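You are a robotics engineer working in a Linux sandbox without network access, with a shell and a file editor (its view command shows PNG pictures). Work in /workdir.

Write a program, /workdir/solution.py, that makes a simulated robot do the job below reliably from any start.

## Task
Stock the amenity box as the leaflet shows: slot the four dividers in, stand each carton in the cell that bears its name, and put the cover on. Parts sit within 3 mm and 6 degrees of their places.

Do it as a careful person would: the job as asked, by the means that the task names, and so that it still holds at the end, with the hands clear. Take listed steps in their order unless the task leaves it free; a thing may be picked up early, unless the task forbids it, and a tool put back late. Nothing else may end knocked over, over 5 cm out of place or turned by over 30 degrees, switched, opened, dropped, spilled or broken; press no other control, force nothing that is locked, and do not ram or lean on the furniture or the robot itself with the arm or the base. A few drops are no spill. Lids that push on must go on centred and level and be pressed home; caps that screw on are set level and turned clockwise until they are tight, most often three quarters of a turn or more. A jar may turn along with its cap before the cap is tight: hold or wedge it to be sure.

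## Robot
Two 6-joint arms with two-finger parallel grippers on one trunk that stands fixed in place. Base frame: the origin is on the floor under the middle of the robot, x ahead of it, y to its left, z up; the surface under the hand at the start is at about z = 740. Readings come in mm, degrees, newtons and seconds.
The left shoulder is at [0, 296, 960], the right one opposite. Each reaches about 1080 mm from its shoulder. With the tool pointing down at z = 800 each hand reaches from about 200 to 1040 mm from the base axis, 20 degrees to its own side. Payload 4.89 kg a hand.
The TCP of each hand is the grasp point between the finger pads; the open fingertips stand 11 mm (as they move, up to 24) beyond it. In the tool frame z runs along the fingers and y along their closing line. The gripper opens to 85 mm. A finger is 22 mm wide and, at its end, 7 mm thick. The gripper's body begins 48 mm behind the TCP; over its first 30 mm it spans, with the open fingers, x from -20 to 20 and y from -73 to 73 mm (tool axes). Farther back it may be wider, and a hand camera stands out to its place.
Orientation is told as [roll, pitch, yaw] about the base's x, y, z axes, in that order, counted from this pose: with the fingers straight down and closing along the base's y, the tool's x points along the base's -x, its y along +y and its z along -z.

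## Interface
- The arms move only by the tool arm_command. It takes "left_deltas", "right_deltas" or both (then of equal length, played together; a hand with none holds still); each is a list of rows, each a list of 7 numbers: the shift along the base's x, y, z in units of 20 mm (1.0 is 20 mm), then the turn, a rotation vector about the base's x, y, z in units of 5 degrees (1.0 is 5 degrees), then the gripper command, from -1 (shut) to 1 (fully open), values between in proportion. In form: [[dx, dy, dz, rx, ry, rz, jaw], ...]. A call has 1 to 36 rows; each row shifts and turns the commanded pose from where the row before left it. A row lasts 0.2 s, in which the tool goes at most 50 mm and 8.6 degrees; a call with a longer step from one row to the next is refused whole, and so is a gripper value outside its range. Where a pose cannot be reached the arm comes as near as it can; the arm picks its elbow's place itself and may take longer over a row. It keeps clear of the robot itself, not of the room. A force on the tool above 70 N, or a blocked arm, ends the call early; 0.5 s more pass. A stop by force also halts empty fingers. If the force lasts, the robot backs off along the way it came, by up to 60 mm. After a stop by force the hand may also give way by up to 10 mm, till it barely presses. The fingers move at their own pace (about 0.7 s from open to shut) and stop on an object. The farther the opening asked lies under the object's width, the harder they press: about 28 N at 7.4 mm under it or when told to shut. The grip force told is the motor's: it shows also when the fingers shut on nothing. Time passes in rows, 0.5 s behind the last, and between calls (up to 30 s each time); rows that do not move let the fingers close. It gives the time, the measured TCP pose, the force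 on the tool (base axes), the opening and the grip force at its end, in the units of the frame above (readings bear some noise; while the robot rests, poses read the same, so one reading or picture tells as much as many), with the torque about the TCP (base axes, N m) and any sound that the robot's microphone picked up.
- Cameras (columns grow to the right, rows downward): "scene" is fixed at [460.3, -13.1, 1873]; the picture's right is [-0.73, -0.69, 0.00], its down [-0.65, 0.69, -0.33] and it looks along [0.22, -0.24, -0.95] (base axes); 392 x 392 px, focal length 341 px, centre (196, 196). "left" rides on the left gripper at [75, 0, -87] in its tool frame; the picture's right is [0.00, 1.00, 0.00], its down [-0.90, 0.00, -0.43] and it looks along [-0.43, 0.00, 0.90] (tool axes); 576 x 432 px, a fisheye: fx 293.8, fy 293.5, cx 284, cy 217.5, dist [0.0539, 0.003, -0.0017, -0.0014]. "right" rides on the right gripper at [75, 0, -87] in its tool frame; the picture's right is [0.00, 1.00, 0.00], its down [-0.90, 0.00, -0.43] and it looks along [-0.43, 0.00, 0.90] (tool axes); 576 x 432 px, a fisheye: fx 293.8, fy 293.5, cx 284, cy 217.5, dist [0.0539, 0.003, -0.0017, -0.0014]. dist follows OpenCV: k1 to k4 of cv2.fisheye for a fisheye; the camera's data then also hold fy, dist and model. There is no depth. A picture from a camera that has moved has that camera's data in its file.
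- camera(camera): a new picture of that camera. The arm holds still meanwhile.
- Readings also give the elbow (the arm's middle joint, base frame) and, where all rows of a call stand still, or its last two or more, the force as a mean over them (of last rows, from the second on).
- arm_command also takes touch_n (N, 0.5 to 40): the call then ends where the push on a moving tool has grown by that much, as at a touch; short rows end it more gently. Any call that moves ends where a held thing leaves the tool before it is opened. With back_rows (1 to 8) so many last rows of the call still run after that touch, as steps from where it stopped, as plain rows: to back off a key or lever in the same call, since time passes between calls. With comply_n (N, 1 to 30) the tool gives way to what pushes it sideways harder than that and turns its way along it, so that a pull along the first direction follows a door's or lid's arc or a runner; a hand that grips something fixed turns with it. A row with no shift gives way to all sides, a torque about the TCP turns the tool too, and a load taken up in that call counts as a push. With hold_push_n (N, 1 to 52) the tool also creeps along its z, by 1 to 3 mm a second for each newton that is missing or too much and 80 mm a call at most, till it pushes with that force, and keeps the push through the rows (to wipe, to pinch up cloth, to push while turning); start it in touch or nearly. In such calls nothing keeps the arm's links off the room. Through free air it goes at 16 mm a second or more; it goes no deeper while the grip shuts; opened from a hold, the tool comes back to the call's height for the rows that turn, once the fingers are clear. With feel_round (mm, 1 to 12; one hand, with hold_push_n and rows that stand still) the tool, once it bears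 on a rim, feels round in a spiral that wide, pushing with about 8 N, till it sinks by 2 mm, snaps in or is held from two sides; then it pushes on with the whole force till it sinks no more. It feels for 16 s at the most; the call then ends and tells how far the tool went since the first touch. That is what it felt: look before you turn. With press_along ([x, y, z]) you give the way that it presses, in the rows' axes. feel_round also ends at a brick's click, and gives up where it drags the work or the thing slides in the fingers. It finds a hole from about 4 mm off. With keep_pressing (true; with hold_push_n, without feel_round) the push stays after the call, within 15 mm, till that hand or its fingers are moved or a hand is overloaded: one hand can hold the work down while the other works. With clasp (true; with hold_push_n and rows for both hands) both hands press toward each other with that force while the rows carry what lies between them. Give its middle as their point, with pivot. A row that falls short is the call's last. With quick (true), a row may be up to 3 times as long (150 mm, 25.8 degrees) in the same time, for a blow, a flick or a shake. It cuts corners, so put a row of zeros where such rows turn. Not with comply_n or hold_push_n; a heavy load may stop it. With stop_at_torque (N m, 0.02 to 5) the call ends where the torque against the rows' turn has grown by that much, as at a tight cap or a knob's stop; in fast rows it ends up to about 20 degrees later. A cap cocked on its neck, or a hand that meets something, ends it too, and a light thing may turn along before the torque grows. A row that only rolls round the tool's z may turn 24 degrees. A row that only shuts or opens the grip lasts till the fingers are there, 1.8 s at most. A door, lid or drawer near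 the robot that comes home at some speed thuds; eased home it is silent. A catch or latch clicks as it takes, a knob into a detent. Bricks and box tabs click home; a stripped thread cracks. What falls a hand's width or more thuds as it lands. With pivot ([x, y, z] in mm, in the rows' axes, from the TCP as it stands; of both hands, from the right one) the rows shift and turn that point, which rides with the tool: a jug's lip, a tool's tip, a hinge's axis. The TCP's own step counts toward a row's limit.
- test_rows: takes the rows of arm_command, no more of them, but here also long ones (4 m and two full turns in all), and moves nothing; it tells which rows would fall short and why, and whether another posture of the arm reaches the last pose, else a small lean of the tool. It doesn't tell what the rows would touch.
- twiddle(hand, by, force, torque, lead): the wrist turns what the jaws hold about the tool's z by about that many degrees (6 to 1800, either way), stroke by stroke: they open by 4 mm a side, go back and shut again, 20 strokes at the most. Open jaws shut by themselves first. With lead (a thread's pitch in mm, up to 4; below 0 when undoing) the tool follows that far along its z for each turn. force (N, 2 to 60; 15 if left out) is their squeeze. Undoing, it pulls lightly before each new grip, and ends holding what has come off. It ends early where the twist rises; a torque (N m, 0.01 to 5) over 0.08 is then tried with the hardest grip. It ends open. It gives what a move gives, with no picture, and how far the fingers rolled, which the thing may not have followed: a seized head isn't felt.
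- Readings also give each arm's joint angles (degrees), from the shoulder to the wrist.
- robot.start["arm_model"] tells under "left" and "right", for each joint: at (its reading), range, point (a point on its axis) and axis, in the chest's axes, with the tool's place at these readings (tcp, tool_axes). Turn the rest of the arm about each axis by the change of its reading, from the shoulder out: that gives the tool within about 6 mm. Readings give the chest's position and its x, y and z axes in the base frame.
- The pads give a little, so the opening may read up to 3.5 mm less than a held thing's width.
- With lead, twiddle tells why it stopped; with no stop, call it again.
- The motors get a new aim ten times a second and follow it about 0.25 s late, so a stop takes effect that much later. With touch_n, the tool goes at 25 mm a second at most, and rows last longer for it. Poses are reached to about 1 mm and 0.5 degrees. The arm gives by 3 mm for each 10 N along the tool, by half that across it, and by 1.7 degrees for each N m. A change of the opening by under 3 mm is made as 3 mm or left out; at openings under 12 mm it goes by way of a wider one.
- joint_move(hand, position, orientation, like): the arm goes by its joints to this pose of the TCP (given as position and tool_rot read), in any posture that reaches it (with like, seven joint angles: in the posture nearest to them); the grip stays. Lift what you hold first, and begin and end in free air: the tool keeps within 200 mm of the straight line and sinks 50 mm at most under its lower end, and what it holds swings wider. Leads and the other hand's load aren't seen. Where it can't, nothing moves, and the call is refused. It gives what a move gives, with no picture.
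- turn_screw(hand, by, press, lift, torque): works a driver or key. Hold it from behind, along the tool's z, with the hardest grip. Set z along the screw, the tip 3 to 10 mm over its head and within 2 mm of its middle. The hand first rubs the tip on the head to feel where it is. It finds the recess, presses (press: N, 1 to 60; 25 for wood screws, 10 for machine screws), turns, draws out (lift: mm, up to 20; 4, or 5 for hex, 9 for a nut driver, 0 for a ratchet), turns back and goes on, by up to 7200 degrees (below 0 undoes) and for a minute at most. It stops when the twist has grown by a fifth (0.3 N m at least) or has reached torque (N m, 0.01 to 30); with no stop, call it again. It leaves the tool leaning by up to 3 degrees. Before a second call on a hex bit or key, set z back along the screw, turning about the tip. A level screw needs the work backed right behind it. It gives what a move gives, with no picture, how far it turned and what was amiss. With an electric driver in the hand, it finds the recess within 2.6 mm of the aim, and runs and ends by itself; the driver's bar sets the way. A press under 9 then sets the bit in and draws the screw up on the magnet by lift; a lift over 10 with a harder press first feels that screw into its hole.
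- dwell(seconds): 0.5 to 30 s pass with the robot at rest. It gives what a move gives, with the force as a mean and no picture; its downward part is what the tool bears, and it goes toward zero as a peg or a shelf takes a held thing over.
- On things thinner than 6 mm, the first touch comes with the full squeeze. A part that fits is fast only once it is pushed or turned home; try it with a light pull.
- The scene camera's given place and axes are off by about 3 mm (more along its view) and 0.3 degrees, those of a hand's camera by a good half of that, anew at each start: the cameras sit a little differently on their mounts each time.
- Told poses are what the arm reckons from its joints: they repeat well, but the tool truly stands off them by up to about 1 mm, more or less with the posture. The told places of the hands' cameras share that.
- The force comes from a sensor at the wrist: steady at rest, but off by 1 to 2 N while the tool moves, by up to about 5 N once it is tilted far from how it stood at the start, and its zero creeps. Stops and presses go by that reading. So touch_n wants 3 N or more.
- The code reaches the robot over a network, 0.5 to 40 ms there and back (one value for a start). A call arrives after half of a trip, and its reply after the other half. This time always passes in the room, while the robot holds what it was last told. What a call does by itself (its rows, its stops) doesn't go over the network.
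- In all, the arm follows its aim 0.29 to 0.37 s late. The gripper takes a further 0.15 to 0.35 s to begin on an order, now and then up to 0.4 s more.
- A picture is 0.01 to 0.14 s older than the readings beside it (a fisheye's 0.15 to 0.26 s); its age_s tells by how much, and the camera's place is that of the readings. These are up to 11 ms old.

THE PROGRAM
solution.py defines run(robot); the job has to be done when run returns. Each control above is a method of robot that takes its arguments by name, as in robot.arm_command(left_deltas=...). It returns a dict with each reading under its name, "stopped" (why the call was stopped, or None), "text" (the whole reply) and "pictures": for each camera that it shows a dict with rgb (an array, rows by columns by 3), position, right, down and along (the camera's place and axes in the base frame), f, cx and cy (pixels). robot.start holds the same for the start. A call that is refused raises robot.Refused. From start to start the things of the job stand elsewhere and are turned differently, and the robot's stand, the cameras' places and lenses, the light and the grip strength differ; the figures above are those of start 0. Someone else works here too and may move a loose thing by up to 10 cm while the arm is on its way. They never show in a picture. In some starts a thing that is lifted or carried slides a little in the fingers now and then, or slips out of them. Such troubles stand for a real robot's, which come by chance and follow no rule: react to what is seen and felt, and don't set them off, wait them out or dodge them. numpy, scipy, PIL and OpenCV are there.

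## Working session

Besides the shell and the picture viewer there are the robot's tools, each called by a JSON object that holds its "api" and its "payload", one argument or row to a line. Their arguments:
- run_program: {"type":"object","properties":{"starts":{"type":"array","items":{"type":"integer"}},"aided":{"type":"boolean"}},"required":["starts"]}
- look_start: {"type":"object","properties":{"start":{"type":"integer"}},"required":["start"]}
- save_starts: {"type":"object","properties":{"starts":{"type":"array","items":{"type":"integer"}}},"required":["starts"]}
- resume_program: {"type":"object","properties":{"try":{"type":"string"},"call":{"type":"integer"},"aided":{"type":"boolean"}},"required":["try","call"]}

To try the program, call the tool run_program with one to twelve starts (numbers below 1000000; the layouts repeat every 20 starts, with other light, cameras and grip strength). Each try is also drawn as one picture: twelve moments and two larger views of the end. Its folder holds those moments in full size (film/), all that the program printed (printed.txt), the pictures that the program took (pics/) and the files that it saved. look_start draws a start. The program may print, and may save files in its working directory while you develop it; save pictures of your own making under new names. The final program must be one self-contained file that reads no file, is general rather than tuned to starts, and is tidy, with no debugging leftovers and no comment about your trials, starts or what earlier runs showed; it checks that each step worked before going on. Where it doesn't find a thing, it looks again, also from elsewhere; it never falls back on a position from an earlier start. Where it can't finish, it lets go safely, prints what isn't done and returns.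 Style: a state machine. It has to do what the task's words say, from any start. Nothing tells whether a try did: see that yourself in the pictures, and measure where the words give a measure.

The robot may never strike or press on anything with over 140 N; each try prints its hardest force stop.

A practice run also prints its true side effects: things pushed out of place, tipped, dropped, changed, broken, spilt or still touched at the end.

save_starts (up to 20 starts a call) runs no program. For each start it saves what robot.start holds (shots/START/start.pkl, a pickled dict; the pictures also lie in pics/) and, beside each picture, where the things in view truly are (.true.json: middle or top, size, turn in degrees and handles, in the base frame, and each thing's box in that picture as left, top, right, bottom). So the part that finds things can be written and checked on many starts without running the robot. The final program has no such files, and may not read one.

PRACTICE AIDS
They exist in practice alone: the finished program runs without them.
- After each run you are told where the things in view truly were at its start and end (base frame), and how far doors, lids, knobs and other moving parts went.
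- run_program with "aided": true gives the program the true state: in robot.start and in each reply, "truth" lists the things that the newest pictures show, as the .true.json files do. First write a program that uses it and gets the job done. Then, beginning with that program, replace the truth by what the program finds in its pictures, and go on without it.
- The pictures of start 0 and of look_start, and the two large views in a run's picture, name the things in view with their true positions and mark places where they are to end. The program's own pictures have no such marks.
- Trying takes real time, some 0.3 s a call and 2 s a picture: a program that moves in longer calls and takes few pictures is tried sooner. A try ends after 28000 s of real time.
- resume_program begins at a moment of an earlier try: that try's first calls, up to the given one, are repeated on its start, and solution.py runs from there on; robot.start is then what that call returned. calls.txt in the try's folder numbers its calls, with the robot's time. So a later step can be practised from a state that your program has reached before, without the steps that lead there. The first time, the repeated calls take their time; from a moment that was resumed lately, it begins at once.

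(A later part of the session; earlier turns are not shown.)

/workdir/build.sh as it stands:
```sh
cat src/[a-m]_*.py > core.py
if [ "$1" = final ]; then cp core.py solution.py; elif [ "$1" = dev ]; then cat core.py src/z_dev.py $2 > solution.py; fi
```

```bash
cd /workdir; cat src/z_dev.py drop.py mkdrop.sh rec.sh ev.sh sm.sh lg.sh t21.py; ls runs
```

```text
# ================================================================ development logging
import pickle as _pk
_LOG = []
_print = print
_TXT = open("log.txt", "w") if __name__ != "offline" else None
def print(*a):
    _print(*a, file=_TXT, flush=True)
    if not str(a[0]).startswith(("  ", "==")): _print(*a)
_f = lambda P: " ".join("%.1f" % v for v in (*P[:3, 3], *angles_of(P)))
_NPIC = [0]
def _wrap_state(name):
    fn = getattr(Job, name)
    def w(self):
        p = self.part
        if name == "on_search": _LOG.append(("scene", _NPIC[0], self.wanted.name, [(t.pose if t.known else None, getattr(t.carrier, "name", None), getattr(t, "seated", False), t.home.pose if hasattr(t, "home") and t.home.known else None) for t in (self.scene.leaflet, self.scene.box, self.scene.stand, *self.scene.parts)], self.scene.parts.index(self.wanted) if self.wanted in self.scene.parts else None))
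        nxt = fn(self)
        p = self.part or p
        print(f"== {name} {p.name if p else ''} -> {nxt.name}")
        if name == "on_survey":
            S = self.scene
            for t in (S.leaflet, S.box, S.stand, *S.cartons, S.cover):
                print("   ", t.name, _f(t.pose) if t.local is not None else None)
        return nxt
    setattr(Job, name, w)
for _n in [n for n in dir(Job) if n.startswith("on_")]:
    _wrap_state(_n)
_play0 = Arm._play
def _play(self, steps, **o):
    s = _play0(self, steps, **o)
    print(f"  {self.side[0]} n{len(steps)} {o or ''} -> {_f(self.pose)} F{self.force.tolist()} T{self._T} w{self.width} g{self.grip} t{self._t}", ("STOP" + ("" if "as much as was asked" in s else " " + s)) if s else "")
    return s
Arm._play = _play
_read0 = Arm._read
def _read(self, r):
    _read0(self, r); self._t = r["t"]; self._T = r[f"{self.side}_ft_torque"]
Arm._read = _read
_look0 = Arm.look
def _look(self):
    v = _look0(self); v.n = _NPIC[0]; _NPIC[0] += 1
    _LOG.append(("look", v.n, self.side, self.width, v.grey, self.mount.copy()))
    print(f"  look {v.n}")
    return v
Arm.look = _look
_fit0 = fit_edges
def fit_edges(views, shape, guess, leeway, others=(), reaches=(8, 5, 3, 2, 2)):
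    r = _fit0(views, shape, guess, leeway, others, reaches)
    if _QUIET[0]: return r
    _LOG.append(("fit", [v.n for v in views], tuple(shape.size), shape.colours[0], guess, leeway, [(np.array(s.blocks), p, s.colour) for s, p in others], reaches, r.pose, r.support))
    if reaches[0] != 6: print(f"  fit#{len(_LOG)-1} v{[v.n for v in views]} {shape.size[0]:.0f} {shape.colours[0]} sup {r.support:.2f} n{r.count} at {_f(r.pose)} d {np.round(step_of(inverse(guess) @ r.pose), 1).tolist()} sx {r.spread[0]:.2f}")
    return r
_mh0 = Scene.measure_held
def _mh(self, grasp, view):
    ok = _mh0(self, grasp, view)
    part = grasp.part
    P = view.hand @ part.local
    print(f"  held {ok} at {_f(P @ pose(z=part.shape.size[2] / 2))} d {np.round(step_of(grasp.hand @ part.local), 1).tolist()}")
    return ok
Scene.measure_held = _mh
_j0 = Scene.judge
def _j(self, part):
    _j0(self, part)
    print(f"  judge {part.name} {part.seated} {np.round(part.seat.offset(part.pose), 1).tolist()} at {_f(part.pose @ pose(z=part.shape.size[2] / 2))}")
Scene.judge = _j
_pg0 = plan_grasp
def plan_grasp(*a, **k):
    g = _pg0(*a, **k)
    print("  plan", g and (g.face, g.way.arm.side, *g.way[1:]))
    return g
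_QUIET = [0]
def _quiet(name):
    fn = getattr(Scene, name)
    def w(self, thing, *a, **k):
        _QUIET[0] += 1
        try: r = fn(self, thing, *a, **k)
        finally: _QUIET[0] -= 1
        print(f"  {name} {thing.name} v{[v.n for v in a[0]]} {r}", _f(thing.pose) if r else "")
        return r
    setattr(Scene, name, w)
_quiet("discover"); _quiet("find_fallen")
_init0 = Job.__init__
_JOB = []
def _init(self, robot):
    _init0(self, robot); _JOB.append(self)
Job.__init__ = _init
class _Spy:
    def __init__(s, r): s._r = r
    def __getattr__(s, k): return getattr(s._r, k)
    def camera(s, **k):
        o = s._r.camera(**k)
        tr = o.get("truth")
        if tr:
            if isinstance(tr, dict): tr = tr.get("things", tr)
            _LOG.append(("truth", _NPIC[0], tr))
            p = _JOB[0].part if _JOB else None
            if p is not None:
                key = " ".join(p.name.split()[-2:])
                print("  truth", [(t["centre"], t["yaw"], t["tilt"]) for t in tr if key in t["name"] or t["name"] == "amenity box"])
        return o
_run0 = run
def run(robot):
    try:
        _run0(_Spy(robot))
    finally:
        _pk.dump(_LOG, open("log.pkl", "wb"))


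# ---- practice harness: let go of parts on purpose to exercise the recovery
_DROP = dict(parts=PARTS_PLACEHOLDER)
_done = set()
_c0 = Job.on_carry
def _carry(self):
    part, arm = self.part, self.arm
    k = self.scene.parts.index(part)
    if k in _done or k not in _DROP["parts"]:
        return _c0(self)
    _done.add(k)
    rng = np.random.default_rng(int(abs(self.robot.start["left_position"][0]) * 1000 + self.scene.box.pose[0, 3]) + k)
    goal = self.hand_at(at_height(part.show, part.hover))
    share = rng.choice(SHARES_PLACEHOLDER)
    legs = between(arm.aim, goal, 5.0, 2.0)
    spot = legs[int(share * (len(legs) - 1))]
    roll = rng.choice(ROLLS_PLACEHOLDER) if part is not self.scene.cover else 0
    self.travel(arm, raised(spot, 15.0 if roll else 0.0) @ pose(roll=roll))
    arm.set_opening(self.grasp.width + 30)
    print(f"== test_drop {part.name} share {share} roll {roll} -> DROPPED")
    return State.DROPPED
Job.on_carry = _carry
_ch0 = Job.on_choose
def _choose(self):
    for k, p in enumerate(self.scene.parts):
        if k not in KEEP_PLACEHOLDER: p.seated = True; p.doubted = False
    return _ch0(self)
Job.on_choose = _choose
_fi0 = Job.on_finish
def _finish(self):
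    if self.part is not None and not self.part.seated:
        print(f"== test_skip {self.part.name} -> FAILED")
        self.part.seated = True
        return State.CHOOSE
    return _fi0(self)
Job.on_finish = _finish
_ob0 = Scene.over_box
MAX_TRIES = 5
# usage: mkdrop.sh "drop indices" "keep indices" "shares" "rolls"
sed -e "s/PARTS_PLACEHOLDER/[$1]/; s/KEEP_PLACEHOLDER/[$2]/; s/SHARES_PLACEHOLDER/[$3]/; s/ROLLS_PLACEHOLDER/[$4]/" drop.py > v/drop_now.py; sh build.sh dev v/drop_now.py
# usage: rec.sh runprefix : recovery story of each start
for d in runs/$1*; do echo "## $(basename $d)"; grep -E '^==|^  (plan|find_fallen|held False)|STOP [a-zA-Z]' $d/log.txt | grep -v -E '^== on_(choose|release|dropped|survey|finish|regrip .* CARRY|approach .* GRASP|search .* CHOOSE|grasp .* CARRY|carry .* (SLOT|INSERT|REGRIP)|(slot|insert) .* RELEASE)' | uniq | awk '
/^  plan None/{printf "noplan ";next}
/^  plan/{next}
/find_fallen/{if($0~/False/)printf "notfound "; else printf "found(%.0f,%.0f,%.0f p%.0f r%.0f) ",$(NF-5),$(NF-4),$(NF-3),$(NF-1),$NF;next}
/held False/{printf "heldFalse ";next}
/STOP/{if($0~/left the tool/)printf "SLIP "; else printf "STOP! ";next}
/test_drop/{printf "\n  drop %s %s s%s r%s: ",$3,$4,$(NF-4),$(NF-2);next}
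/test_skip/{printf "FAILED ";next}
/on_check .* CHOOSE/{printf "ok. ";next}
{printf "%s>%s ",substr($2,4),$NF}'; echo; done
# usage: ev.sh rundir : states, plans, finds and judgements
grep -E '^==|^  (plan|find_fallen|judge|discover .* v\[[0-9]+\] |held)|STOP [a-zA-Z]|^[A-Z]' runs/$1/log.txt | grep -v -E '^== on_(choose|release)' | uniq | sed -e 's/== on_//; s/ carton//; s/ divider//; s/\.0\b//g; s/, /,/g; s/np.float64//g' | cut -c1-120
# usage: sm.sh runprefix : compact per-start summary of unusual events
for d in runs/$1*; do echo "$(basename $d) t$(tail -1 $d/calls.txt | cut -d' ' -f2): $(grep '^==' $d/log.txt | grep -v -E 'choose .* -> APPROACH|approach .* -> GRASP|grasp .* -> CARRY|carry .* -> (SLOT|INSERT)|-> RELEASE|-> CHECK|check .* -> CHOOSE|survey|on_finish|choose  -> FINISH|regrip .* -> CARRY' | sed -e 's/== on_//; s/ carton//; s/ divider//; s/ -> />/; s/first /1/; s/second /2/' | uniq -c | awk '{c=$1; $1=""; printf "%s%s;", $0, (c>1?" x" c:"")}') $(grep -v -E '^(==|  )' $d/log.txt | grep -v 'is stocked' | cut -c1-40)"; done
# usage: lg.sh rundir from-pattern nlines
awk -v pat="$2" -v n="$3" '$0~pat&&!p{p=1} p&&c<n&&!/look/&&!(/^  [lr] n[123] /){c++; print}' runs/$1/log.txt | sed -e 's/ T\[[^]]*\]//; s/ t[0-9.]* *$//; s/\.0\b//g; s/, /,/g; s/{.touch_n.: \([0-9]*\)}/T\1/' | cut -c1-150
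from dbg import *
import sys,re
R=Run(sys.argv[1]);last={};L=open(R.d+'/log.txt').read().split('\n')
for n in sorted(R.truth):
    for t in R.truth[n]:
        if any(k in t['name'] for k in sys.argv[2:]):
            k=t['name'];c=(tuple(t['centre']),t['tilt'])
            old=last.setdefault(k,[])
            if not any(np.linalg.norm(np.subtract(o[0],c[0]))<8 and abs(o[1]-c[1])<20 for o in old): print(n,k,t['centre'],t['yaw'],t['tilt']);old.append(c)
002_start0
003_start0
005_start20
006_start21
007_start100
007_start101
007_start102
007_start103
007_start104
007_start105
007_start106
007_start107
007_start108
007_start109
008_start0
009_start0
010_start0
011_start0
012_start1
012_start2
012_start3
012_start4
012_start5
012_start6
012_start7
012_start8
013_start2
013_start4
013_start5
013_start6
014_start1
014_start10
014_start11
014_start12
014_start13
014_start14
014_start15
014_start6
014_start7
014_start9
015_start10
015_start13
015_start16
015_start17
015_start18
015_start19
015_start22
015_start23
015_start24
015_start25
015_start26
015_start6
016_start6
017_start10
017_start13
017_start16
017_start17
017_start18
017_start19
017_start22
017_start23
017_start24
017_start25
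017_start27
017_start28
018_start24
019_start3
020_start1
020_start11
020_start5
020_start9
021_start1
021_start11
021_start5
021_start9
```

```bash
cd /workdir; sh build.sh dev; python3 t21.py runs/021_start1 cover 2>/dev/null || python3 t21.py 021_start1 cover; sh ev.sh 021_start1 | head -90
```

```text
0 bamboo cover [511.0, 101.0, 771.0] -90.0 0
57 bamboo cover [498.0, -23.0, 771.0] -91.0 0
survey  -> CHOOSE
  plan (0,'left',-70,0,0,10,7,0,0)
approach first long -> GRASP
grasp first long -> CARRY
== test_drop first long share 0.7 roll -15 -> DROPPED
dropped first long -> SEARCH
  discover first long v[6] False 
  find_fallen first long v[6,7,8,9] True 692 200.4 771.5 55 -0 -89.9
  judge first long False [92.8,22.9,24,22.6,89.9] at 683 206.7 771.5 55 -0 -89.9
search first long -> CHOOSE
  plan (90,'left',0,0,0,10,7,0,0)
approach first long -> GRASP
grasp first long -> HAND_OVER
  held False at 682.7 205.5 801.3 54.8 -0.1 -90.1 d [0,0,0,0,0,0]
  plan (0,'right',-70,0,0,10,7,180,180)
hand_over first long -> CARRY
  held True at 706.9 78.7 810.9 -102.3 0.1 -0.1 d [1.6,0.1,-0,-0,0,0.1]
carry first long -> REGRIP
regrip first long -> CARRY
  held True at 708.7 79.9 810.4 -102.8 -0 -0.1 d [1.6,-0.1,0.1,0,-0,0.1]
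carry first long -> SLOT
slot first long -> RELEASE
  judge first long True [0,0.2,0,0,0] at 696.9 105.1 758.5 76.9 0 0
check first long -> CHOOSE
  plan (0,'left',-70,0,0,10,7,0,0)
approach second long -> GRASP
grasp second long -> CARRY
== test_drop second long share 0.4 roll 0 -> DROPPED
dropped second long -> SEARCH
  discover second long v[18] False 
  find_fallen second long v[18,19,20,21] True 684.7 335.4 767.6 35 6.5 -68.5
  judge second long False [222.6,102.4,20.1,41.7,68.6] at 679.2 344.1 771.6 35 6.5 -68.5
search second long -> CHOOSE
  plan (90,'left',0,0,0,10,7,0,0)
approach second long -> GRASP
grasp second long -> HAND_OVER
  held False at 678.9 343.4 801.9 35 6.6 -90.2 d [0,0,0,0,0,0]
  plan (0,'right',-70,0,0,10,7,180,180)
hand_over second long -> SET_DOWN
set_down second long -> CHOOSE
  plan (90,'left',0,0,0,10,7,0,0)
approach second long -> SEARCH
  discover second long v[26] False 
  find_fallen second long v[26,27,28,29] True 689.9 337.3 763.3 24.5 5.8 -103.7
  judge second long False [225.4,97.6,15.8,52.3,103.6] at 685.2 346.9 760.7 24.5 5.8 -103.7
search second long -> CHOOSE
  plan (90,'left',-25,0,0,10,7,0,0)
approach second long -> GRASP
grasp second long -> SEARCH
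  discover second long v[32] False 
  find_fallen second long v[32,33,34,35] True 689.8 337.4 762.8 24 5.8 -101.2
  judge second long False [225.6,97.7,15.3,52.8,101.1] at 685.3 347.1 760.7 24 5.8 -101.2
search second long -> CHOOSE
  plan (90,'left',-25,0,0,10,7,0,0)
approach second long -> GRASP
grasp second long -> SEARCH
  discover second long v[38] False 
  find_fallen second long v[38,39,40,41] True 689.9 337.4 762.8 23.8 5.8 -101.2
  judge second long False [225.8,97.2,15.3,53.1,101.2] at 685.4 347.2 760.7 23.8 5.8 -101.2
search second long -> CHOOSE
== test_skip second long -> FAILED
  plan None
approach first short -> NUDGE
nudge first short -> SEARCH
  discover stand v[42] True 654.2 384.7 740 9.8 0 0
search first short -> CHOOSE
  plan None
approach first short -> NUDGE
nudge first short -> SEARCH
  discover stand v[43] True 654.3 385.1 740 9.8 0 0
search first short -> CHOOSE
  plan None
approach first short -> NUDGE
nudge first short -> SEARCH
  discover stand v[44] True 654.2 384.9 740 9.8 0 0
search first short -> CHOOSE
  plan None
approach first short -> NUDGE
nudge first short -> SEARCH
  discover stand v[45] True 654.3 384.9 740 9.8 0 0
search first short -> CHOOSE
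  plan None
approach first short -> NUDGE
nudge first short -> SEARCH
  discover stand v[46] True 654.2 384.9 740 9.9 0 0
search first short -> CHOOSE
== test_skip first short -> FAILED
  plan (0,'left',0,0,0,10,2.5,0,180)
approach second short -> GRASP
grasp second short -> CARRY
```

{"api": "run_program", "payload": {
  "starts": [16,22,23,29,30,31,32,33,34,35,37,38],
  "aided": true
}}

```text
start 16: the program ran to its end; ended at 524 s after 259 calls; force stops 0; side effects: none; picture: runs/022_start16/film.png
truly, at the start (base frame, mm): amenity box middle [763.0, 80.0, 755.0], turned -77.0 degrees; long divider middle [715.0, 497.0, 756.0], turned 9.0 degrees; short divider middle [728.0, 414.0, 756.0], turned 9.0 degrees; long divider middle [722.0, 455.0, 756.0], turned 9.0 degrees; short divider middle [734.0, 372.0, 756.0], turned 9.0 degrees; shower cap carton middle [685.0, -146.0, 757.0], turned -112.0 degrees; cotton buds carton middle [668.0, -332.0, 757.0], turned 50.0 degrees; shoe sponge carton middle [548.0, -124.0, 757.0], turned -61.0 degrees; dental kit carton middle [598.0, -280.0, 757.0], turned 90.0 degrees; dental kit carton middle [909.0, -220.0, 757.0], turned 126.0 degrees; comb carton middle [755.0, -227.0, 757.0], turned -88.0 degrees; sewing kit carton middle [588.0, -420.0, 757.0], turned -98.0 degrees; ear plugs carton middle [516.0, -376.0, 757.0], turned -6.0 degrees; hand cream carton middle [529.0, -221.0, 757.0], turned 165.0 degrees; bamboo cover middle [560.0, 102.0, 771.0], turned -86.0 degrees; divider stand middle [725.0, 435.0, 746.0], turned -81.0 degrees
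truly, at the end (base frame, mm): amenity box middle [760.0, 82.0, 755.0], turned -77.0 degrees; bamboo cover middle [760.0, 81.0, 778.0], turned -77.0 degrees; divider stand middle [725.0, 434.0, 746.0], turned -82.0 degrees
The box is stocked and covered.

start 22: the program ran to its end; ended at 685 s after 341 calls; force stops 0; side effects: none; picture: runs/022_start22/film.png
truly, at the start (base frame, mm): amenity box middle [780.0, -91.0, 755.0], turned -91.0 degrees; long divider middle [714.0, 292.0, 756.0], turned 14.0 degrees; short divider middle [734.0, 210.0, 756.0], turned 14.0 degrees; long divider middle [724.0, 251.0, 756.0], turned 14.0 degrees; short divider middle [744.0, 169.0, 756.0], turned 14.0 degrees; shower cap carton middle [997.0, -355.0, 757.0], turned -77.0 degrees; cotton buds carton middle [534.0, -423.0, 757.0], turned -30.0 degrees; shoe sponge carton middle [643.0, -520.0, 757.0], turned -75.0 degrees; dental kit carton middle [722.0, -368.0, 757.0], turned -81.0 degrees; dental kit carton middle [890.0, -431.0, 757.0], turned -99.0 degrees; comb carton middle [816.0, -385.0, 757.0], turned -90.0 degrees; sewing kit carton middle [605.0, -445.0, 757.0], turned 95.0 degrees; ear plugs carton middle [556.0, -316.0, 757.0], turned 176.0 degrees; hand cream carton middle [726.0, -539.0, 757.0], turned -173.0 degrees; bamboo cover middle [614.0, -99.0, 771.0], turned -91.0 degrees; divider stand middle [729.0, 230.0, 746.0], turned -76.0 degrees
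truly, at the end (base frame, mm): amenity box middle [785.0, -85.0, 755.0], turned -88.0 degrees; long divider middle [767.0, -86.0, 758.0], turned -88.0 degrees; short divider middle [789.0, -172.0, 758.0], turned 2.0 degrees; long divider middle [804.0, -84.0, 758.0], turned -88.0 degrees; short divider middle [782.0, 2.0, 758.0], turned 2.0 degrees; shower cap carton middle [742.0, 34.0, 764.0], turned 94.0 degrees; dental kit carton middle [786.0, -86.0, 764.0], turned -88.0 degrees; dental kit carton middle [749.0, -86.0, 764.0], turned -88.0 degrees; comb carton middle [822.0, -84.0, 764.0], turned -88.0 degrees; bamboo cover middle [785.0, -84.0, 778.0], turned -88.0 degrees
The box is stocked and covered.

start 23: the program ran to its end; ended at 632 s after 300 calls; force stops 0; side effects: none; picture: runs/022_start23/film.png
truly, at the start (base frame, mm): amenity box middle [590.0, -50.0, 755.0], turned -90.0 degrees; long divider middle [500.0, 302.0, 756.0], turned -2.0 degrees; short divider middle [497.0, 218.0, 756.0], turned -2.0 degrees; long divider middle [498.0, 260.0, 756.0], turned -2.0 degrees; short divider middle [496.0, 177.0, 756.0], turned -2.0 degrees; shower cap carton middle [627.0, -250.0, 757.0], turned -9.0 degrees; cotton buds carton middle [360.0, -480.0, 757.0], turned 4.0 degrees; shoe sponge carton middle [394.0, -389.0, 757.0], turned -76.0 degrees; dental kit carton middle [404.0, -278.0, 757.0], turned -6.0 degrees; dental kit carton middle [722.0, -143.0, 757.0], turned 86.0 degrees; comb carton middle [553.0, -367.0, 757.0], turned 33.0 degrees; sewing kit carton middle [438.0, -519.0, 757.0], turned -103.0 degrees; ear plugs carton middle [743.0, -288.0, 757.0], turned 2.0 degrees; hand cream carton middle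 [732.0, -474.0, 757.0], turned 49.0 degrees; bamboo cover middle [422.0, -31.0, 771.0], turned -95.0 degrees; divider stand middle [498.0, 239.0, 746.0], turned -92.0 degrees
truly, at the end (base frame, mm): amenity box middle [589.0, -49.0, 755.0], turned -90.0 degrees; long divider middle [571.0, -49.0, 758.0], turned -90.0 degrees; short divider middle [589.0, -136.0, 758.0], turned 0.0 degrees; long divider middle [608.0, -50.0, 758.0], turned -90.0 degrees; short divider middle [590.0, 37.0, 758.0], turned 0.0 degrees; shower cap carton middle [554.0, 70.0, 764.0], turned -90.0 degrees; dental kit carton middle [590.0, -52.0, 764.0], turned -90.0 degrees; dental kit carton middle [553.0, -49.0, 764.0], turned 90.0 degrees; comb carton middle [627.0, -49.0, 764.0], turned 90.0 degrees; ear plugs carton middle [587.0, -170.0, 764.0], turned 90.0 degrees; hand cream carton middle [626.0, -171.0, 764.0], turned 90.0 degrees; bamboo cover middle [590.0, -51.0, 778.0], turned -90.0 degrees; divider stand middle [498.0, 238.0, 746.0], turned -91.0 degrees
The box is stocked and covered.

start 29: the program ran to its end; ended at 540 s after 273 calls; force stops 0; side effects: none; picture: runs/022_start29/film.png
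truly, at the start (base frame, mm): amenity box middle [633.0, 8.0, 755.0], turned -88.0 degrees; long divider middle [583.0, 364.0, 756.0], turned -3.0 degrees; short divider middle [578.0, 280.0, 756.0], turned -3.0 degrees; long divider middle [581.0, 322.0, 756.0], turned -3.0 degrees; short divider middle [576.0, 238.0, 756.0], turned -3.0 degrees; shower cap carton middle [467.0, -331.0, 757.0], turned -73.0 degrees; cotton buds carton middle [383.0, -314.0, 757.0], turned 153.0 degrees; shoe sponge carton middle [421.0, -423.0, 757.0], turned 31.0 degrees; dental kit carton middle [543.0, -282.0, 757.0], turned -89.0 degrees; dental kit carton middle [685.0, -349.0, 757.0], turned -69.0 degrees; comb carton middle [599.0, -281.0, 757.0], turned -85.0 degrees; sewing kit carton middle [538.0, -457.0, 757.0], turned 160.0 degrees; ear plugs carton middle [506.0, -151.0, 757.0], turned -102.0 degrees; hand cream carton middle [422.0, -484.0, 757.0], turned 168.0 degrees; bamboo cover middle [395.0, -16.0, 771.0], turned -87.0 degrees; divider stand middle [580.0, 301.0, 746.0], turned -93.0 degrees
truly, at the end (base frame, mm): amenity box middle [630.0, 8.0, 755.0], turned -88.0 degrees; long divider middle [612.0, 7.0, 758.0], turned -88.0 degrees; short divider middle [634.0, -79.0, 758.0], turned 2.0 degrees; long divider middle [649.0, 8.0, 758.0], turned -88.0 degrees; short divider middle [627.0, 94.0, 758.0], turned 2.0 degrees; shower cap carton middle [588.0, 127.0, 764.0], turned -88.0 degrees; dental kit carton middle [593.0, 6.0, 764.0], turned -88.0 degrees; dental kit carton middle [631.0, 8.0, 764.0], turned -88.0 degrees; comb carton middle [667.0, 9.0, 764.0], turned -87.0 degrees; ear plugs carton middle [634.0, -112.0, 764.0], turned -88.0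 degrees; bamboo cover middle [630.0, 8.0, 778.0], turned -88.0 degrees; divider stand middle [580.0, 299.0, 746.0], turned -93.0 degrees
The box is stocked and covered.

start 30: the program ran to its end; ended at 563 s after 295 calls; force stops 0; side effects: none; picture: runs/022_start30/film.png
truly, at the start (base frame, mm): amenity box middle [695.0, 51.0, 755.0], turned -85.0 degrees; long divider middle [585.0, 442.0, 756.0], turned -28.0 degrees; short divider middle [545.0, 368.0, 756.0], turned -28.0 degrees; long divider middle [565.0, 405.0, 756.0], turned -28.0 degrees; short divider middle [525.0, 331.0, 756.0], turned -28.0 degrees; shower cap carton middle [554.0, -102.0, 757.0], turned -81.0 degrees; cotton buds carton middle [443.0, -172.0, 757.0], turned 167.0 degrees; shoe sponge carton middle [467.0, -476.0, 757.0], turned -156.0 degrees; dental kit carton middle [872.0, -232.0, 757.0], turned -138.0 degrees; dental kit carton middle [770.0, -222.0, 757.0], turned -89.0 degrees; comb carton middle [464.0, -240.0, 757.0], turned 18.0 degrees; sewing kit carton middle [572.0, -327.0, 757.0], turned -117.0 degrees; ear plugs carton middle [606.0, -171.0, 757.0], turned 20.0 degrees; hand cream carton middle [388.0, -326.0, 757.0], turned -142.0 degrees; bamboo cover middle [450.0, 39.0, 771.0], turned -92.0 degrees; divider stand middle [555.0, 386.0, 746.0], turned -118.0 degrees
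truly, at the end (base frame, mm): amenity box middle [693.0, 52.0, 755.0], turned -85.0 degrees; long divider middle [675.0, 50.0, 758.0], turned -85.0 degrees; short divider middle [702.0, -34.0, 758.0], turned 5.0 degrees; long divider middle [712.0, 54.0, 758.0], turned -85.0 degrees; short divider middle [685.0, 138.0, 758.0], turned 5.0 degrees; shower cap carton middle [645.0, 168.0, 764.0], turned -85.0 degrees; dental kit carton middle [692.0, 51.0, 764.0], turned -84.0 degrees; dental kit carton middle [656.0, 49.0, 764.0], turned -84.0 degrees; comb carton middle [729.0, 55.0, 764.0], turned -85.0 degrees; ear plugs carton middle [704.0, -68.0, 764.0], turned -84.0 degrees; bamboo cover middle [693.0, 52.0, 778.0], turned -84.0 degrees; divider stand middle [554.0, 385.0, 746.0], turned -118.0 degrees
The box is stocked and covered.

start 31: the program ran to its end; ended at 528 s after 260 calls; force stops 0; side effects: none; picture: runs/022_start31/film.png
truly, at the start (base frame, mm): amenity box middle [641.0, -18.0, 755.0], turned -91.0 degrees; long divider middle [696.0, 361.0, 756.0], turned -10.0 degrees; short divider middle [681.0, 279.0, 756.0], turned -10.0 degrees; long divider middle [688.0, 320.0, 756.0], turned -10.0 degrees; short divider middle [673.0, 237.0, 756.0], turned -10.0 degrees; shower cap carton middle [515.0, -284.0, 757.0], turned -65.0 degrees; cotton buds carton middle [499.0, -523.0, 757.0], turned 90.0 degrees; shoe sponge carton middle [568.0, -519.0, 757.0], turned -5.0 degrees; dental kit carton middle [698.0, -309.0, 757.0], turned 85.0 degrees; dental kit carton middle [780.0, -379.0, 757.0], turned 98.0 degrees; comb carton middle [637.0, -336.0, 757.0], turned -100.0 degrees; sewing kit carton middle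 [428.0, -330.0, 757.0], turned -92.0 degrees; ear plugs carton middle [756.0, -190.0, 757.0], turned 117.0 degrees; hand cream carton middle [546.0, -425.0, 757.0], turned -98.0 degrees; bamboo cover middle [466.0, -60.0, 771.0], turned -91.0 degrees; divider stand middle [685.0, 299.0, 746.0], turned -100.0 degrees
truly, at the end (base frame, mm): amenity box middle [640.0, -16.0, 755.0], turned -91.0 degrees; long divider middle [622.0, -16.0, 758.0], turned -91.0 degrees; short divider middle [638.0, -102.0, 758.0], turned -1.0 degrees; long divider middle [659.0, -17.0, 758.0], turned -91.0 degrees; short divider middle [642.0, 70.0, 758.0], turned -2.0 degrees; shower cap carton middle [605.0, 104.0, 764.0], turned -91.0 degrees; dental kit carton middle [640.0, -14.0, 764.0], turned 89.0 degrees; dental kit carton middle [602.0, -15.0, 764.0], turned 89.0 degrees; comb carton middle [676.0, -16.0, 764.0], turned -91.0 degrees; sewing kit carton middle [600.0, -135.0, 764.0], turned -90.0 degrees; hand cream carton middle [674.0, -137.0, 764.0], turned -91.0 degrees; bamboo cover middle [639.0, -16.0, 778.0], turned -91.0 degrees; divider stand middle [684.0, 299.0, 746.0], turned -100.0 degrees
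The box is stocked and covered.

start 32: the program ran to its end; ended at 584 s after 287 calls; force stops 0; side effects: none; picture: runs/022_start32/film.png
truly, at the start (base frame, mm): amenity box middle [773.0, -7.0, 755.0], turned -89.0 degrees; long divider middle [752.0, 387.0, 756.0], turned 7.0 degrees; short divider middle [763.0, 304.0, 756.0], turned 7.0 degrees; long divider middle [758.0, 346.0, 756.0], turned 7.0 degrees; short divider middle [768.0, 262.0, 756.0], turned 7.0 degrees; shower cap carton middle [647.0, -521.0, 757.0], turned -34.0 degrees; cotton buds carton middle [893.0, -143.0, 757.0], turned 114.0 degrees; shoe sponge carton middle [648.0, -376.0, 757.0], turned -75.0 degrees; dental kit carton middle [732.0, -291.0, 757.0], turned -89.0 degrees; dental kit carton middle [1018.0, -324.0, 757.0], turned -114.0 degrees; comb carton middle [844.0, -331.0, 757.0], turned -100.0 degrees; sewing kit carton middle [776.0, -462.0, 757.0], turned -19.0 degrees; ear plugs carton middle [919.0, -287.0, 757.0], turned 89.0 degrees; hand cream carton middle [597.0, -277.0, 757.0], turned -158.0 degrees; bamboo cover middle [597.0, -2.0, 771.0], turned -88.0 degrees; divider stand middle [760.0, 325.0, 746.0], turned -83.0 degrees
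truly, at the end (base frame, mm): amenity box middle [770.0, -10.0, 755.0], turned -88.0 degrees; long divider middle [752.0, -10.0, 758.0], turned 91.0 degrees; short divider middle [773.0, -96.0, 758.0], turned 2.0 degrees; long divider middle [789.0, -9.0, 758.0], turned 92.0 degrees; short divider middle [768.0, 77.0, 758.0], turned 1.0 degrees; shoe sponge carton middle [804.0, 112.0, 764.0], turned -89.0 degrees; dental kit carton middle [771.0, -10.0, 764.0], turned -89.0 degrees; dental kit carton middle [734.0, -10.0, 764.0], turned -89.0 degrees; comb carton middle [808.0, -8.0, 764.0], turned -89.0 degrees; sewing kit carton middle [736.0, -130.0, 764.0], turned -89.0 degrees; ear plugs carton middle [773.0, -131.0, 764.0], turned 92.0 degrees; hand cream carton middle [809.0, -130.0, 764.0], turned -89.0 degrees; bamboo cover middle [770.0, -9.0, 778.0], turned -89.0 degrees
The box is stocked and covered.

start 33: the program ran to its end; ended at 573 s after 292 calls; force stops 0; side effects: none; picture: runs/022_start33/film.png
truly, at the start (base frame, mm): amenity box middle [706.0, -46.0, 755.0], turned -92.0 degrees; long divider middle [732.0, 300.0, 756.0], turned -2.0 degrees; short divider middle [729.0, 216.0, 756.0], turned -2.0 degrees; long divider middle [731.0, 258.0, 756.0], turned -2.0 degrees; short divider middle [728.0, 174.0, 756.0], turned -2.0 degrees; shower cap carton middle [545.0, -489.0, 757.0], turned -109.0 degrees; cotton buds carton middle [427.0, -289.0, 757.0], turned -52.0 degrees; shoe sponge carton middle [841.0, -201.0, 757.0], turned 66.0 degrees; dental kit carton middle [612.0, -344.0, 757.0], turned -87.0 degrees; dental kit carton middle [892.0, -328.0, 757.0], turned -28.0 degrees; comb carton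 middle [751.0, -389.0, 757.0], turned -67.0 degrees; sewing kit carton middle [496.0, -240.0, 757.0], turned 173.0 degrees; ear plugs carton middle [612.0, -514.0, 757.0], turned -2.0 degrees; hand cream carton middle [477.0, -368.0, 757.0], turned -146.0 degrees; bamboo cover middle [503.0, -22.0, 771.0], turned -93.0 degrees; divider stand middle [730.0, 237.0, 746.0], turned -92.0 degrees
truly, at the end (base frame, mm): amenity box middle [704.0, -49.0, 755.0], turned -92.0 degrees; long divider middle [686.0, -49.0, 758.0], turned 88.0 degrees; short divider middle [701.0, -136.0, 758.0], turned -2.0 degrees; long divider middle [723.0, -50.0, 758.0], turned 88.0 degrees; short divider middle [708.0, 37.0, 758.0], turned -3.0 degrees; dental kit carton middle [703.0, -49.0, 764.0], turned -93.0 degrees; dental kit carton middle [667.0, -48.0, 764.0], turned -93.0 degrees; comb carton middle [740.0, -51.0, 764.0], turned -93.0 degrees; sewing kit carton middle [662.0, -168.0, 764.0], turned -92.0 degrees; bamboo cover middle [704.0, -49.0, 778.0], turned -92.0 degrees
The box is stocked and covered.

start 34: the program ran to its end; ended at 521 s after 269 calls; force stops 0; side effects: none; picture: runs/022_start34/film.png
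truly, at the start (base frame, mm): amenity box middle [709.0, 85.0, 755.0], turned 105.0 degrees; long divider middle [658.0, 493.0, 756.0], turned -11.0 degrees; short divider middle [641.0, 411.0, 756.0], turned -11.0 degrees; long divider middle [650.0, 452.0, 756.0], turned -11.0 degrees; short divider middle [633.0, 369.0, 756.0], turned -11.0 degrees; shower cap carton middle [773.0, -338.0, 757.0], turned 171.0 degrees; cotton buds carton middle [752.0, -202.0, 757.0], turned 82.0 degrees; shoe sponge carton middle [484.0, -341.0, 757.0], turned 9.0 degrees; dental kit carton middle [603.0, -209.0, 757.0], turned -68.0 degrees; dental kit carton middle [885.0, -188.0, 757.0], turned -126.0 degrees; comb carton middle [696.0, -210.0, 757.0], turned -92.0 degrees; sewing kit carton middle [679.0, -421.0, 757.0], turned -99.0 degrees; ear plugs carton middle [462.0, -149.0, 757.0], turned -43.0 degrees; hand cream carton middle [537.0, -433.0, 757.0], turned 98.0 degrees; bamboo cover middle [491.0, 149.0, 771.0], turned -88.0 degrees; divider stand middle [646.0, 431.0, 746.0], turned -101.0 degrees
truly, at the end (base frame, mm): amenity box middle [707.0, 87.0, 755.0], turned 105.0 degrees; bamboo cover middle [706.0, 87.0, 778.0], turned -75.0 degrees; divider stand middle [645.0, 430.0, 746.0], turned -101.0 degrees
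The box is stocked and covered.

start 35: the program ran to its end; ended at 620 s after 311 calls; force stops 0; side effects: none; picture: runs/022_start35/film.png
truly, at the start (base frame, mm): amenity box middle [645.0, 15.0, 755.0], turned -89.0 degrees; long divider middle [682.0, 355.0, 756.0], turned 10.0 degrees; short divider middle [697.0, 272.0, 756.0], turned 10.0 degrees; long divider middle [689.0, 314.0, 756.0], turned 10.0 degrees; short divider middle [704.0, 231.0, 756.0], turned 10.0 degrees; shower cap carton middle [527.0, -459.0, 757.0], turned 176.0 degrees; cotton buds carton middle [545.0, -311.0, 757.0], turned 153.0 degrees; shoe sponge carton middle [485.0, -198.0, 757.0], turned -149.0 degrees; dental kit carton middle [879.0, -293.0, 757.0], turned 136.0 degrees; dental kit carton middle [749.0, -320.0, 757.0], turned -109.0 degrees; comb carton middle [637.0, -300.0, 757.0], turned -98.0 degrees; sewing kit carton middle [410.0, -281.0, 757.0], turned -57.0 degrees; ear plugs carton middle [779.0, -93.0, 757.0], turned -69.0 degrees; hand cream carton middle [395.0, -432.0, 757.0], turned 123.0 degrees; bamboo cover middle [466.0, 33.0, 771.0], turned -94.0 degrees; divider stand middle [693.0, 293.0, 746.0], turned -80.0 degrees
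truly, at the end (base frame, mm): amenity box middle [642.0, 9.0, 755.0], turned -88.0 degrees; long divider middle [624.0, 8.0, 758.0], turned 92.0 degrees; short divider middle [645.0, -78.0, 758.0], turned 2.0 degrees; long divider middle [661.0, 9.0, 758.0], turned 92.0 degrees; short divider middle [640.0, 95.0, 758.0], turned 1.0 degrees; cotton buds carton middle [637.0, 129.0, 764.0], turned 92.0 degrees; shoe sponge carton middle [674.0, 131.0, 764.0], turned -88.0 degrees; dental kit carton middle [642.0, 9.0, 764.0], turned -88.0 degrees; comb carton middle [679.0, 10.0, 764.0], turned -88.0 degrees; ear plugs carton middle [645.0, -111.0, 764.0], turned -88.0 degrees; bamboo cover middle [642.0, 9.0, 778.0], turned -88.0 degrees; divider stand middle [693.0, 293.0, 746.0], turned -80.0 degrees
The box is stocked and covered.

start 37: the program ran to its end; ended at 590 s after 309 calls; force stops 0; side effects: none; picture: runs/022_start37/film.png
truly, at the start (base frame, mm): amenity box middle [729.0, -40.0, 755.0], turned -93.0 degrees; long divider middle [626.0, 332.0, 756.0], turned 19.0 degrees; short divider middle [654.0, 253.0, 756.0], turned 19.0 degrees; long divider middle [640.0, 292.0, 756.0], turned 19.0 degrees; short divider middle [668.0, 213.0, 756.0], turned 19.0 degrees; shower cap carton middle [490.0, -248.0, 757.0], turned -31.0 degrees; cotton buds carton middle [487.0, -426.0, 757.0], turned -58.0 degrees; shoe sponge carton middle [687.0, -559.0, 757.0], turned -8.0 degrees; dental kit carton middle [654.0, -321.0, 757.0], turned 94.0 degrees; dental kit carton middle [776.0, -385.0, 757.0], turned 109.0 degrees; comb carton middle [711.0, -349.0, 757.0], turned -90.0 degrees; sewing kit carton middle [584.0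, -388.0, 757.0], turned 10.0 degrees; ear plugs carton middle [637.0, -453.0, 757.0], turned 65.0 degrees; hand cream carton middle [567.0, -486.0, 757.0], turned -2.0 degrees; bamboo cover middle [550.0, -21.0, 771.0], turned -85.0 degrees; divider stand middle [647.0, 273.0, 746.0], turned -71.0 degrees
truly, at the end (base frame, mm): amenity box middle [727.0, -42.0, 755.0], turned -94.0 degrees; long divider middle [709.0, -41.0, 758.0], turned 86.0 degrees; short divider middle [722.0, -129.0, 758.0], turned -4.0 degrees; long divider middle [746.0, -43.0, 758.0], turned 86.0 degrees; short divider middle [733.0, 45.0, 758.0], turned -4.0 degrees; shower cap carton middle [698.0, 81.0, 764.0], turned -93.0 degrees; dental kit carton middle [727.0, -41.0, 764.0], turned 87.0 degrees; dental kit carton middle [690.0, -40.0, 764.0], turned 86.0 degrees; comb carton middle [765.0, -44.0, 764.0], turned -93.0 degrees; sewing kit carton middle [683.0, -159.0, 764.0], turned 86.0 degrees; ear plugs carton middle [718.0, -161.0, 764.0], turned 86.0 degrees; bamboo cover middle [727.0, -42.0, 778.0], turned -94.0 degrees; divider stand middle [649.0, 270.0, 746.0], turned -70.0 degrees
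The box is stocked and covered.

start 38: the program ran to its end; ended at 946 s after 477 calls; force stops 0; side effects: none; picture: runs/022_start38/film.png
truly, at the start (base frame, mm): amenity box middle [769.0, -112.0, 755.0], turned -89.0 degrees; long divider middle [760.0, 277.0, 756.0], turned -18.0 degrees; short divider middle [734.0, 197.0, 756.0], turned -18.0 degrees; long divider middle [747.0, 237.0, 756.0], turned -18.0 degrees; short divider middle [721.0, 157.0, 756.0], turned -18.0 degrees; shower cap carton middle [607.0, -383.0, 757.0], turned -107.0 degrees; cotton buds carton middle [543.0, -446.0, 757.0], turned -122.0 degrees; shoe sponge carton middle [779.0, -592.0, 757.0], turned -56.0 degrees; dental kit carton middle [710.0, -412.0, 757.0], turned -120.0 degrees; dental kit carton middle [907.0, -472.0, 757.0], turned 41.0 degrees; comb carton middle [793.0, -427.0, 757.0], turned -87.0 degrees; sewing kit carton middle [587.0, -536.0, 757.0], turned -164.0 degrees; ear plugs carton middle [901.0, -113.0, 757.0], turned 28.0 degrees; hand cream carton middle [635.0, -622.0, 757.0], turned 132.0 degrees; bamboo cover middle [597.0, -91.0, 771.0], turned -92.0 degrees; divider stand middle [740.0, 217.0, 746.0], turned -108.0 degrees
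truly, at the end (base frame, mm): amenity box middle [770.0, -109.0, 755.0], turned -88.0 degrees; long divider middle [752.0, -109.0, 758.0], turned -88.0 degrees; short divider middle [774.0, -195.0, 758.0], turned 3.0 degrees; long divider middle [789.0, -108.0, 758.0], turned -88.0 degrees; short divider middle [768.0, -22.0, 758.0], turned 2.0 degrees; dental kit carton middle [770.0, -110.0, 764.0], turned -88.0 degrees; dental kit carton middle [733.0, -111.0, 764.0], turned 92.0 degrees; comb carton middle [807.0, -106.0, 764.0], turned -88.0 degrees; ear plugs carton middle [770.0, -228.0, 764.0], turned 92.0 degrees; bamboo cover middle [769.0, -109.0, 778.0], turned -88.0 degrees
The box is stocked and covered.
```

```bash
cd /workdir; sh sm.sh 022; cat acc.py; python3 acc.py 022
```

```text
022_start16 t524.0:  choose cover>FINISH; 
022_start22 t685.2:  slot 1short>REGRIP x2; carry shower cap>SET_DOWN; set_down shower cap>CHOOSE; carry hand cream>DROPPED; dropped hand cream>SEARCH; search hand cream>CHOOSE; choose cover>FINISH; 
022_start23 t631.6:  carry 1long>DROPPED; dropped 1long>SEARCH; search 1long>CHOOSE; approach 1long>SEARCH; search 1long>CHOOSE; carry 1long>REGRIP; approach sewing kit>SEARCH; search sewing kit>CHOOSE; choose cover>FINISH; 
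022_start29 t540.4:  slot 1short>REGRIP; approach sewing kit>SEARCH; search sewing kit>CHOOSE; choose cover>FINISH; 
022_start30 t562.7:  approach 2long>SEARCH; search 2long>CHOOSE; approach 2long>SEARCH; search 2long>CHOOSE; approach 2long>SEARCH; search 2long>CHOOSE; approach 2long>SEARCH; search 2long>CHOOSE; approach 2long>SEARCH; search 2long>CHOOSE; approach 2long>SEARCH; search 2long>CHOOSE; choose cover>FINISH; 
022_start31 t527.9:  choose cover>FINISH; 
022_start32 t583.8:  insert dental kit>CARRY; insert dental kit>SET_DOWN; set_down dental kit>CHOOSE; choose cover>FINISH; 
022_start33 t573.3:  carry dental kit>SET_DOWN; set_down dental kit>SEARCH; search >CHOOSE; carry dental kit>SET_DOWN; set_down dental kit>SEARCH; search >CHOOSE; choose cover>FINISH; 
022_start34 t520.6:  insert dental kit>CARRY; choose cover>FINISH; 
022_start35 t619.9:  slot 2long>REGRIP; carry dental kit>SET_DOWN; set_down dental kit>SEARCH; search >CHOOSE; carry dental kit>SET_DOWN; set_down dental kit>SEARCH; search >CHOOSE; choose cover>FINISH; 
022_start37 t589.7:  grasp 2short>DROPPED; dropped 2short>SEARCH; search 2short>CHOOSE; slot 2short>REGRIP; approach shoe sponge>SEARCH; search shoe sponge>CHOOSE; insert dental kit>CARRY; choose cover>FINISH; 
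022_start38 t946.1:  grasp sewing kit>SEARCH; search sewing kit>CHOOSE; approach sewing kit>NUDGE; nudge sewing kit>SEARCH; search sewing kit>CHOOSE; approach sewing kit>NUDGE; nudge sewing kit>SEARCH; search sewing kit>CHOOSE; choose cover>FINISH; 
from dbg import *
import sys
# final placement errors (box frame) from the logged truth
for d in sorted(sum([glob.glob('runs/'+a+'*') for a in sys.argv[1:]],[])):
    R=Run(d); last={}
    for n in sorted(R.truth):
        T=R.truth[n]; b=[t for t in T if t['name']=='amenity box']
        if not b: continue
        B=S.pose(*b[0]['centre'][:2],740,b[0]['yaw'])
        for t in T:
            p=S.transform(S.inverse(B),t['centre'])
            if abs(p[0])<160 and abs(p[1])<60 and t['name'].endswith('carton') and p[2]<27:
                c=(int(round(p[0]/120.7)),int(round(p[1]/37)))
                last[c]=(p[0]-c[0]*120.7,p[1]-c[1]*37,S.wrap(t['yaw']-b[0]['yaw'],180))
    if last: print(d[5:],' '.join('%.1f,%.1f,%.0f'%v for c,v in sorted(last.items())))
022_start16 0.5,1.1,0 0.6,0.0,0 0.7,-1.1,0 -0.3,0.1,0 1.2,0.7,0 -0.9,-0.9,0 0.0,-0.1,0 0.3,-0.2,0 -0.3,-0.1,0
022_start22 0.3,-1.8,2 0.6,-0.8,0 -0.1,-0.8,1 -0.3,1.0,0 1.0,1.0,0 0.3,0.0,0 0.1,0.8,0 0.4,0.8,0 -0.3,0.8,0
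022_start23 1.7,2.0,0 1.7,1.0,0 1.7,2.0,0 -0.0,1.0,0 3.0,1.0,0 0.0,1.0,0 0.3,0.0,-1 0.3,-2.0,0 1.3,0.0,0
022_start29 0.3,-0.8,0 -0.4,0.2,0 -0.1,-0.8,0 0.7,-0.0,0 0.0,1.0,0 0.3,0.0,1 0.1,0.8,0 -0.6,-0.2,0 0.7,0.8,1
022_start30 1.0,-0.7,0 1.0,-2.6,0 0.3,-1.4,0 -0.2,-0.1,1 0.9,-1.1,1 0.1,-0.9,0 -0.3,1.4,1 -0.2,0.5,1 0.0,0.6,1
022_start31 1.3,-0.1,0 -0.3,-1.1,0 0.0,-0.1,0 -0.3,-1.0,0 -2.0,-0.0,0 -0.6,-1.0,0 -1.0,-0.9,1 -1.7,-0.9,0 -0.3,-0.9,0
022_start32 -0.6,2.2,-1 -0.3,2.2,0 -0.0,1.2,-1 -1.3,1.0,-1 0.0,1.0,-1 -0.7,1.0,-1 -2.0,-1.2,-1 0.3,-1.2,0 0.6,-2.2,-1
022_start33 -0.1,1.8,0 0.6,-0.2,0 1.3,0.9,0 0.3,-0.0,-1 0.0,-1.0,-1 0.7,-1.0,-1 -0.3,-0.8,0 -0.6,-0.8,0 0.1,-1.8,0
022_start34 0.3,0.9,-1 0.4,-0.9,0 0.3,0.4,0 -0.4,0.9,-1 0.0,0.0,0 -0.3,0.4,0 -2.2,0.1,0 -1.6,0.2,-1 -0.3,-0.9,-1
022_start35 0.3,0.2,0 0.6,-0.8,0 -0.1,-0.8,0 -0.3,-0.0,0 0.0,0.0,0 0.3,0.0,0 -1.0,-1.2,0 -0.7,-1.2,0 -0.4,-1.2,0
022_start37 0.0,-0.5,1 -0.5,-1.5,0 -1.1,-1.4,0 0.6,-0.0,0 -1.0,-0.1,1 -0.7,1.0,1 -0.9,1.3,0 -1.4,-0.7,0 -1.1,1.4,1
022_start38 -1.7,0.2,0 -1.4,0.3,0 -1.1,-0.7,0 0.7,-0.0,0 1.0,-0.0,0 -1.7,0.1,0 -1.9,-0.2,0 -1.8,-4.2,0 -2.3,-0.1,0
```

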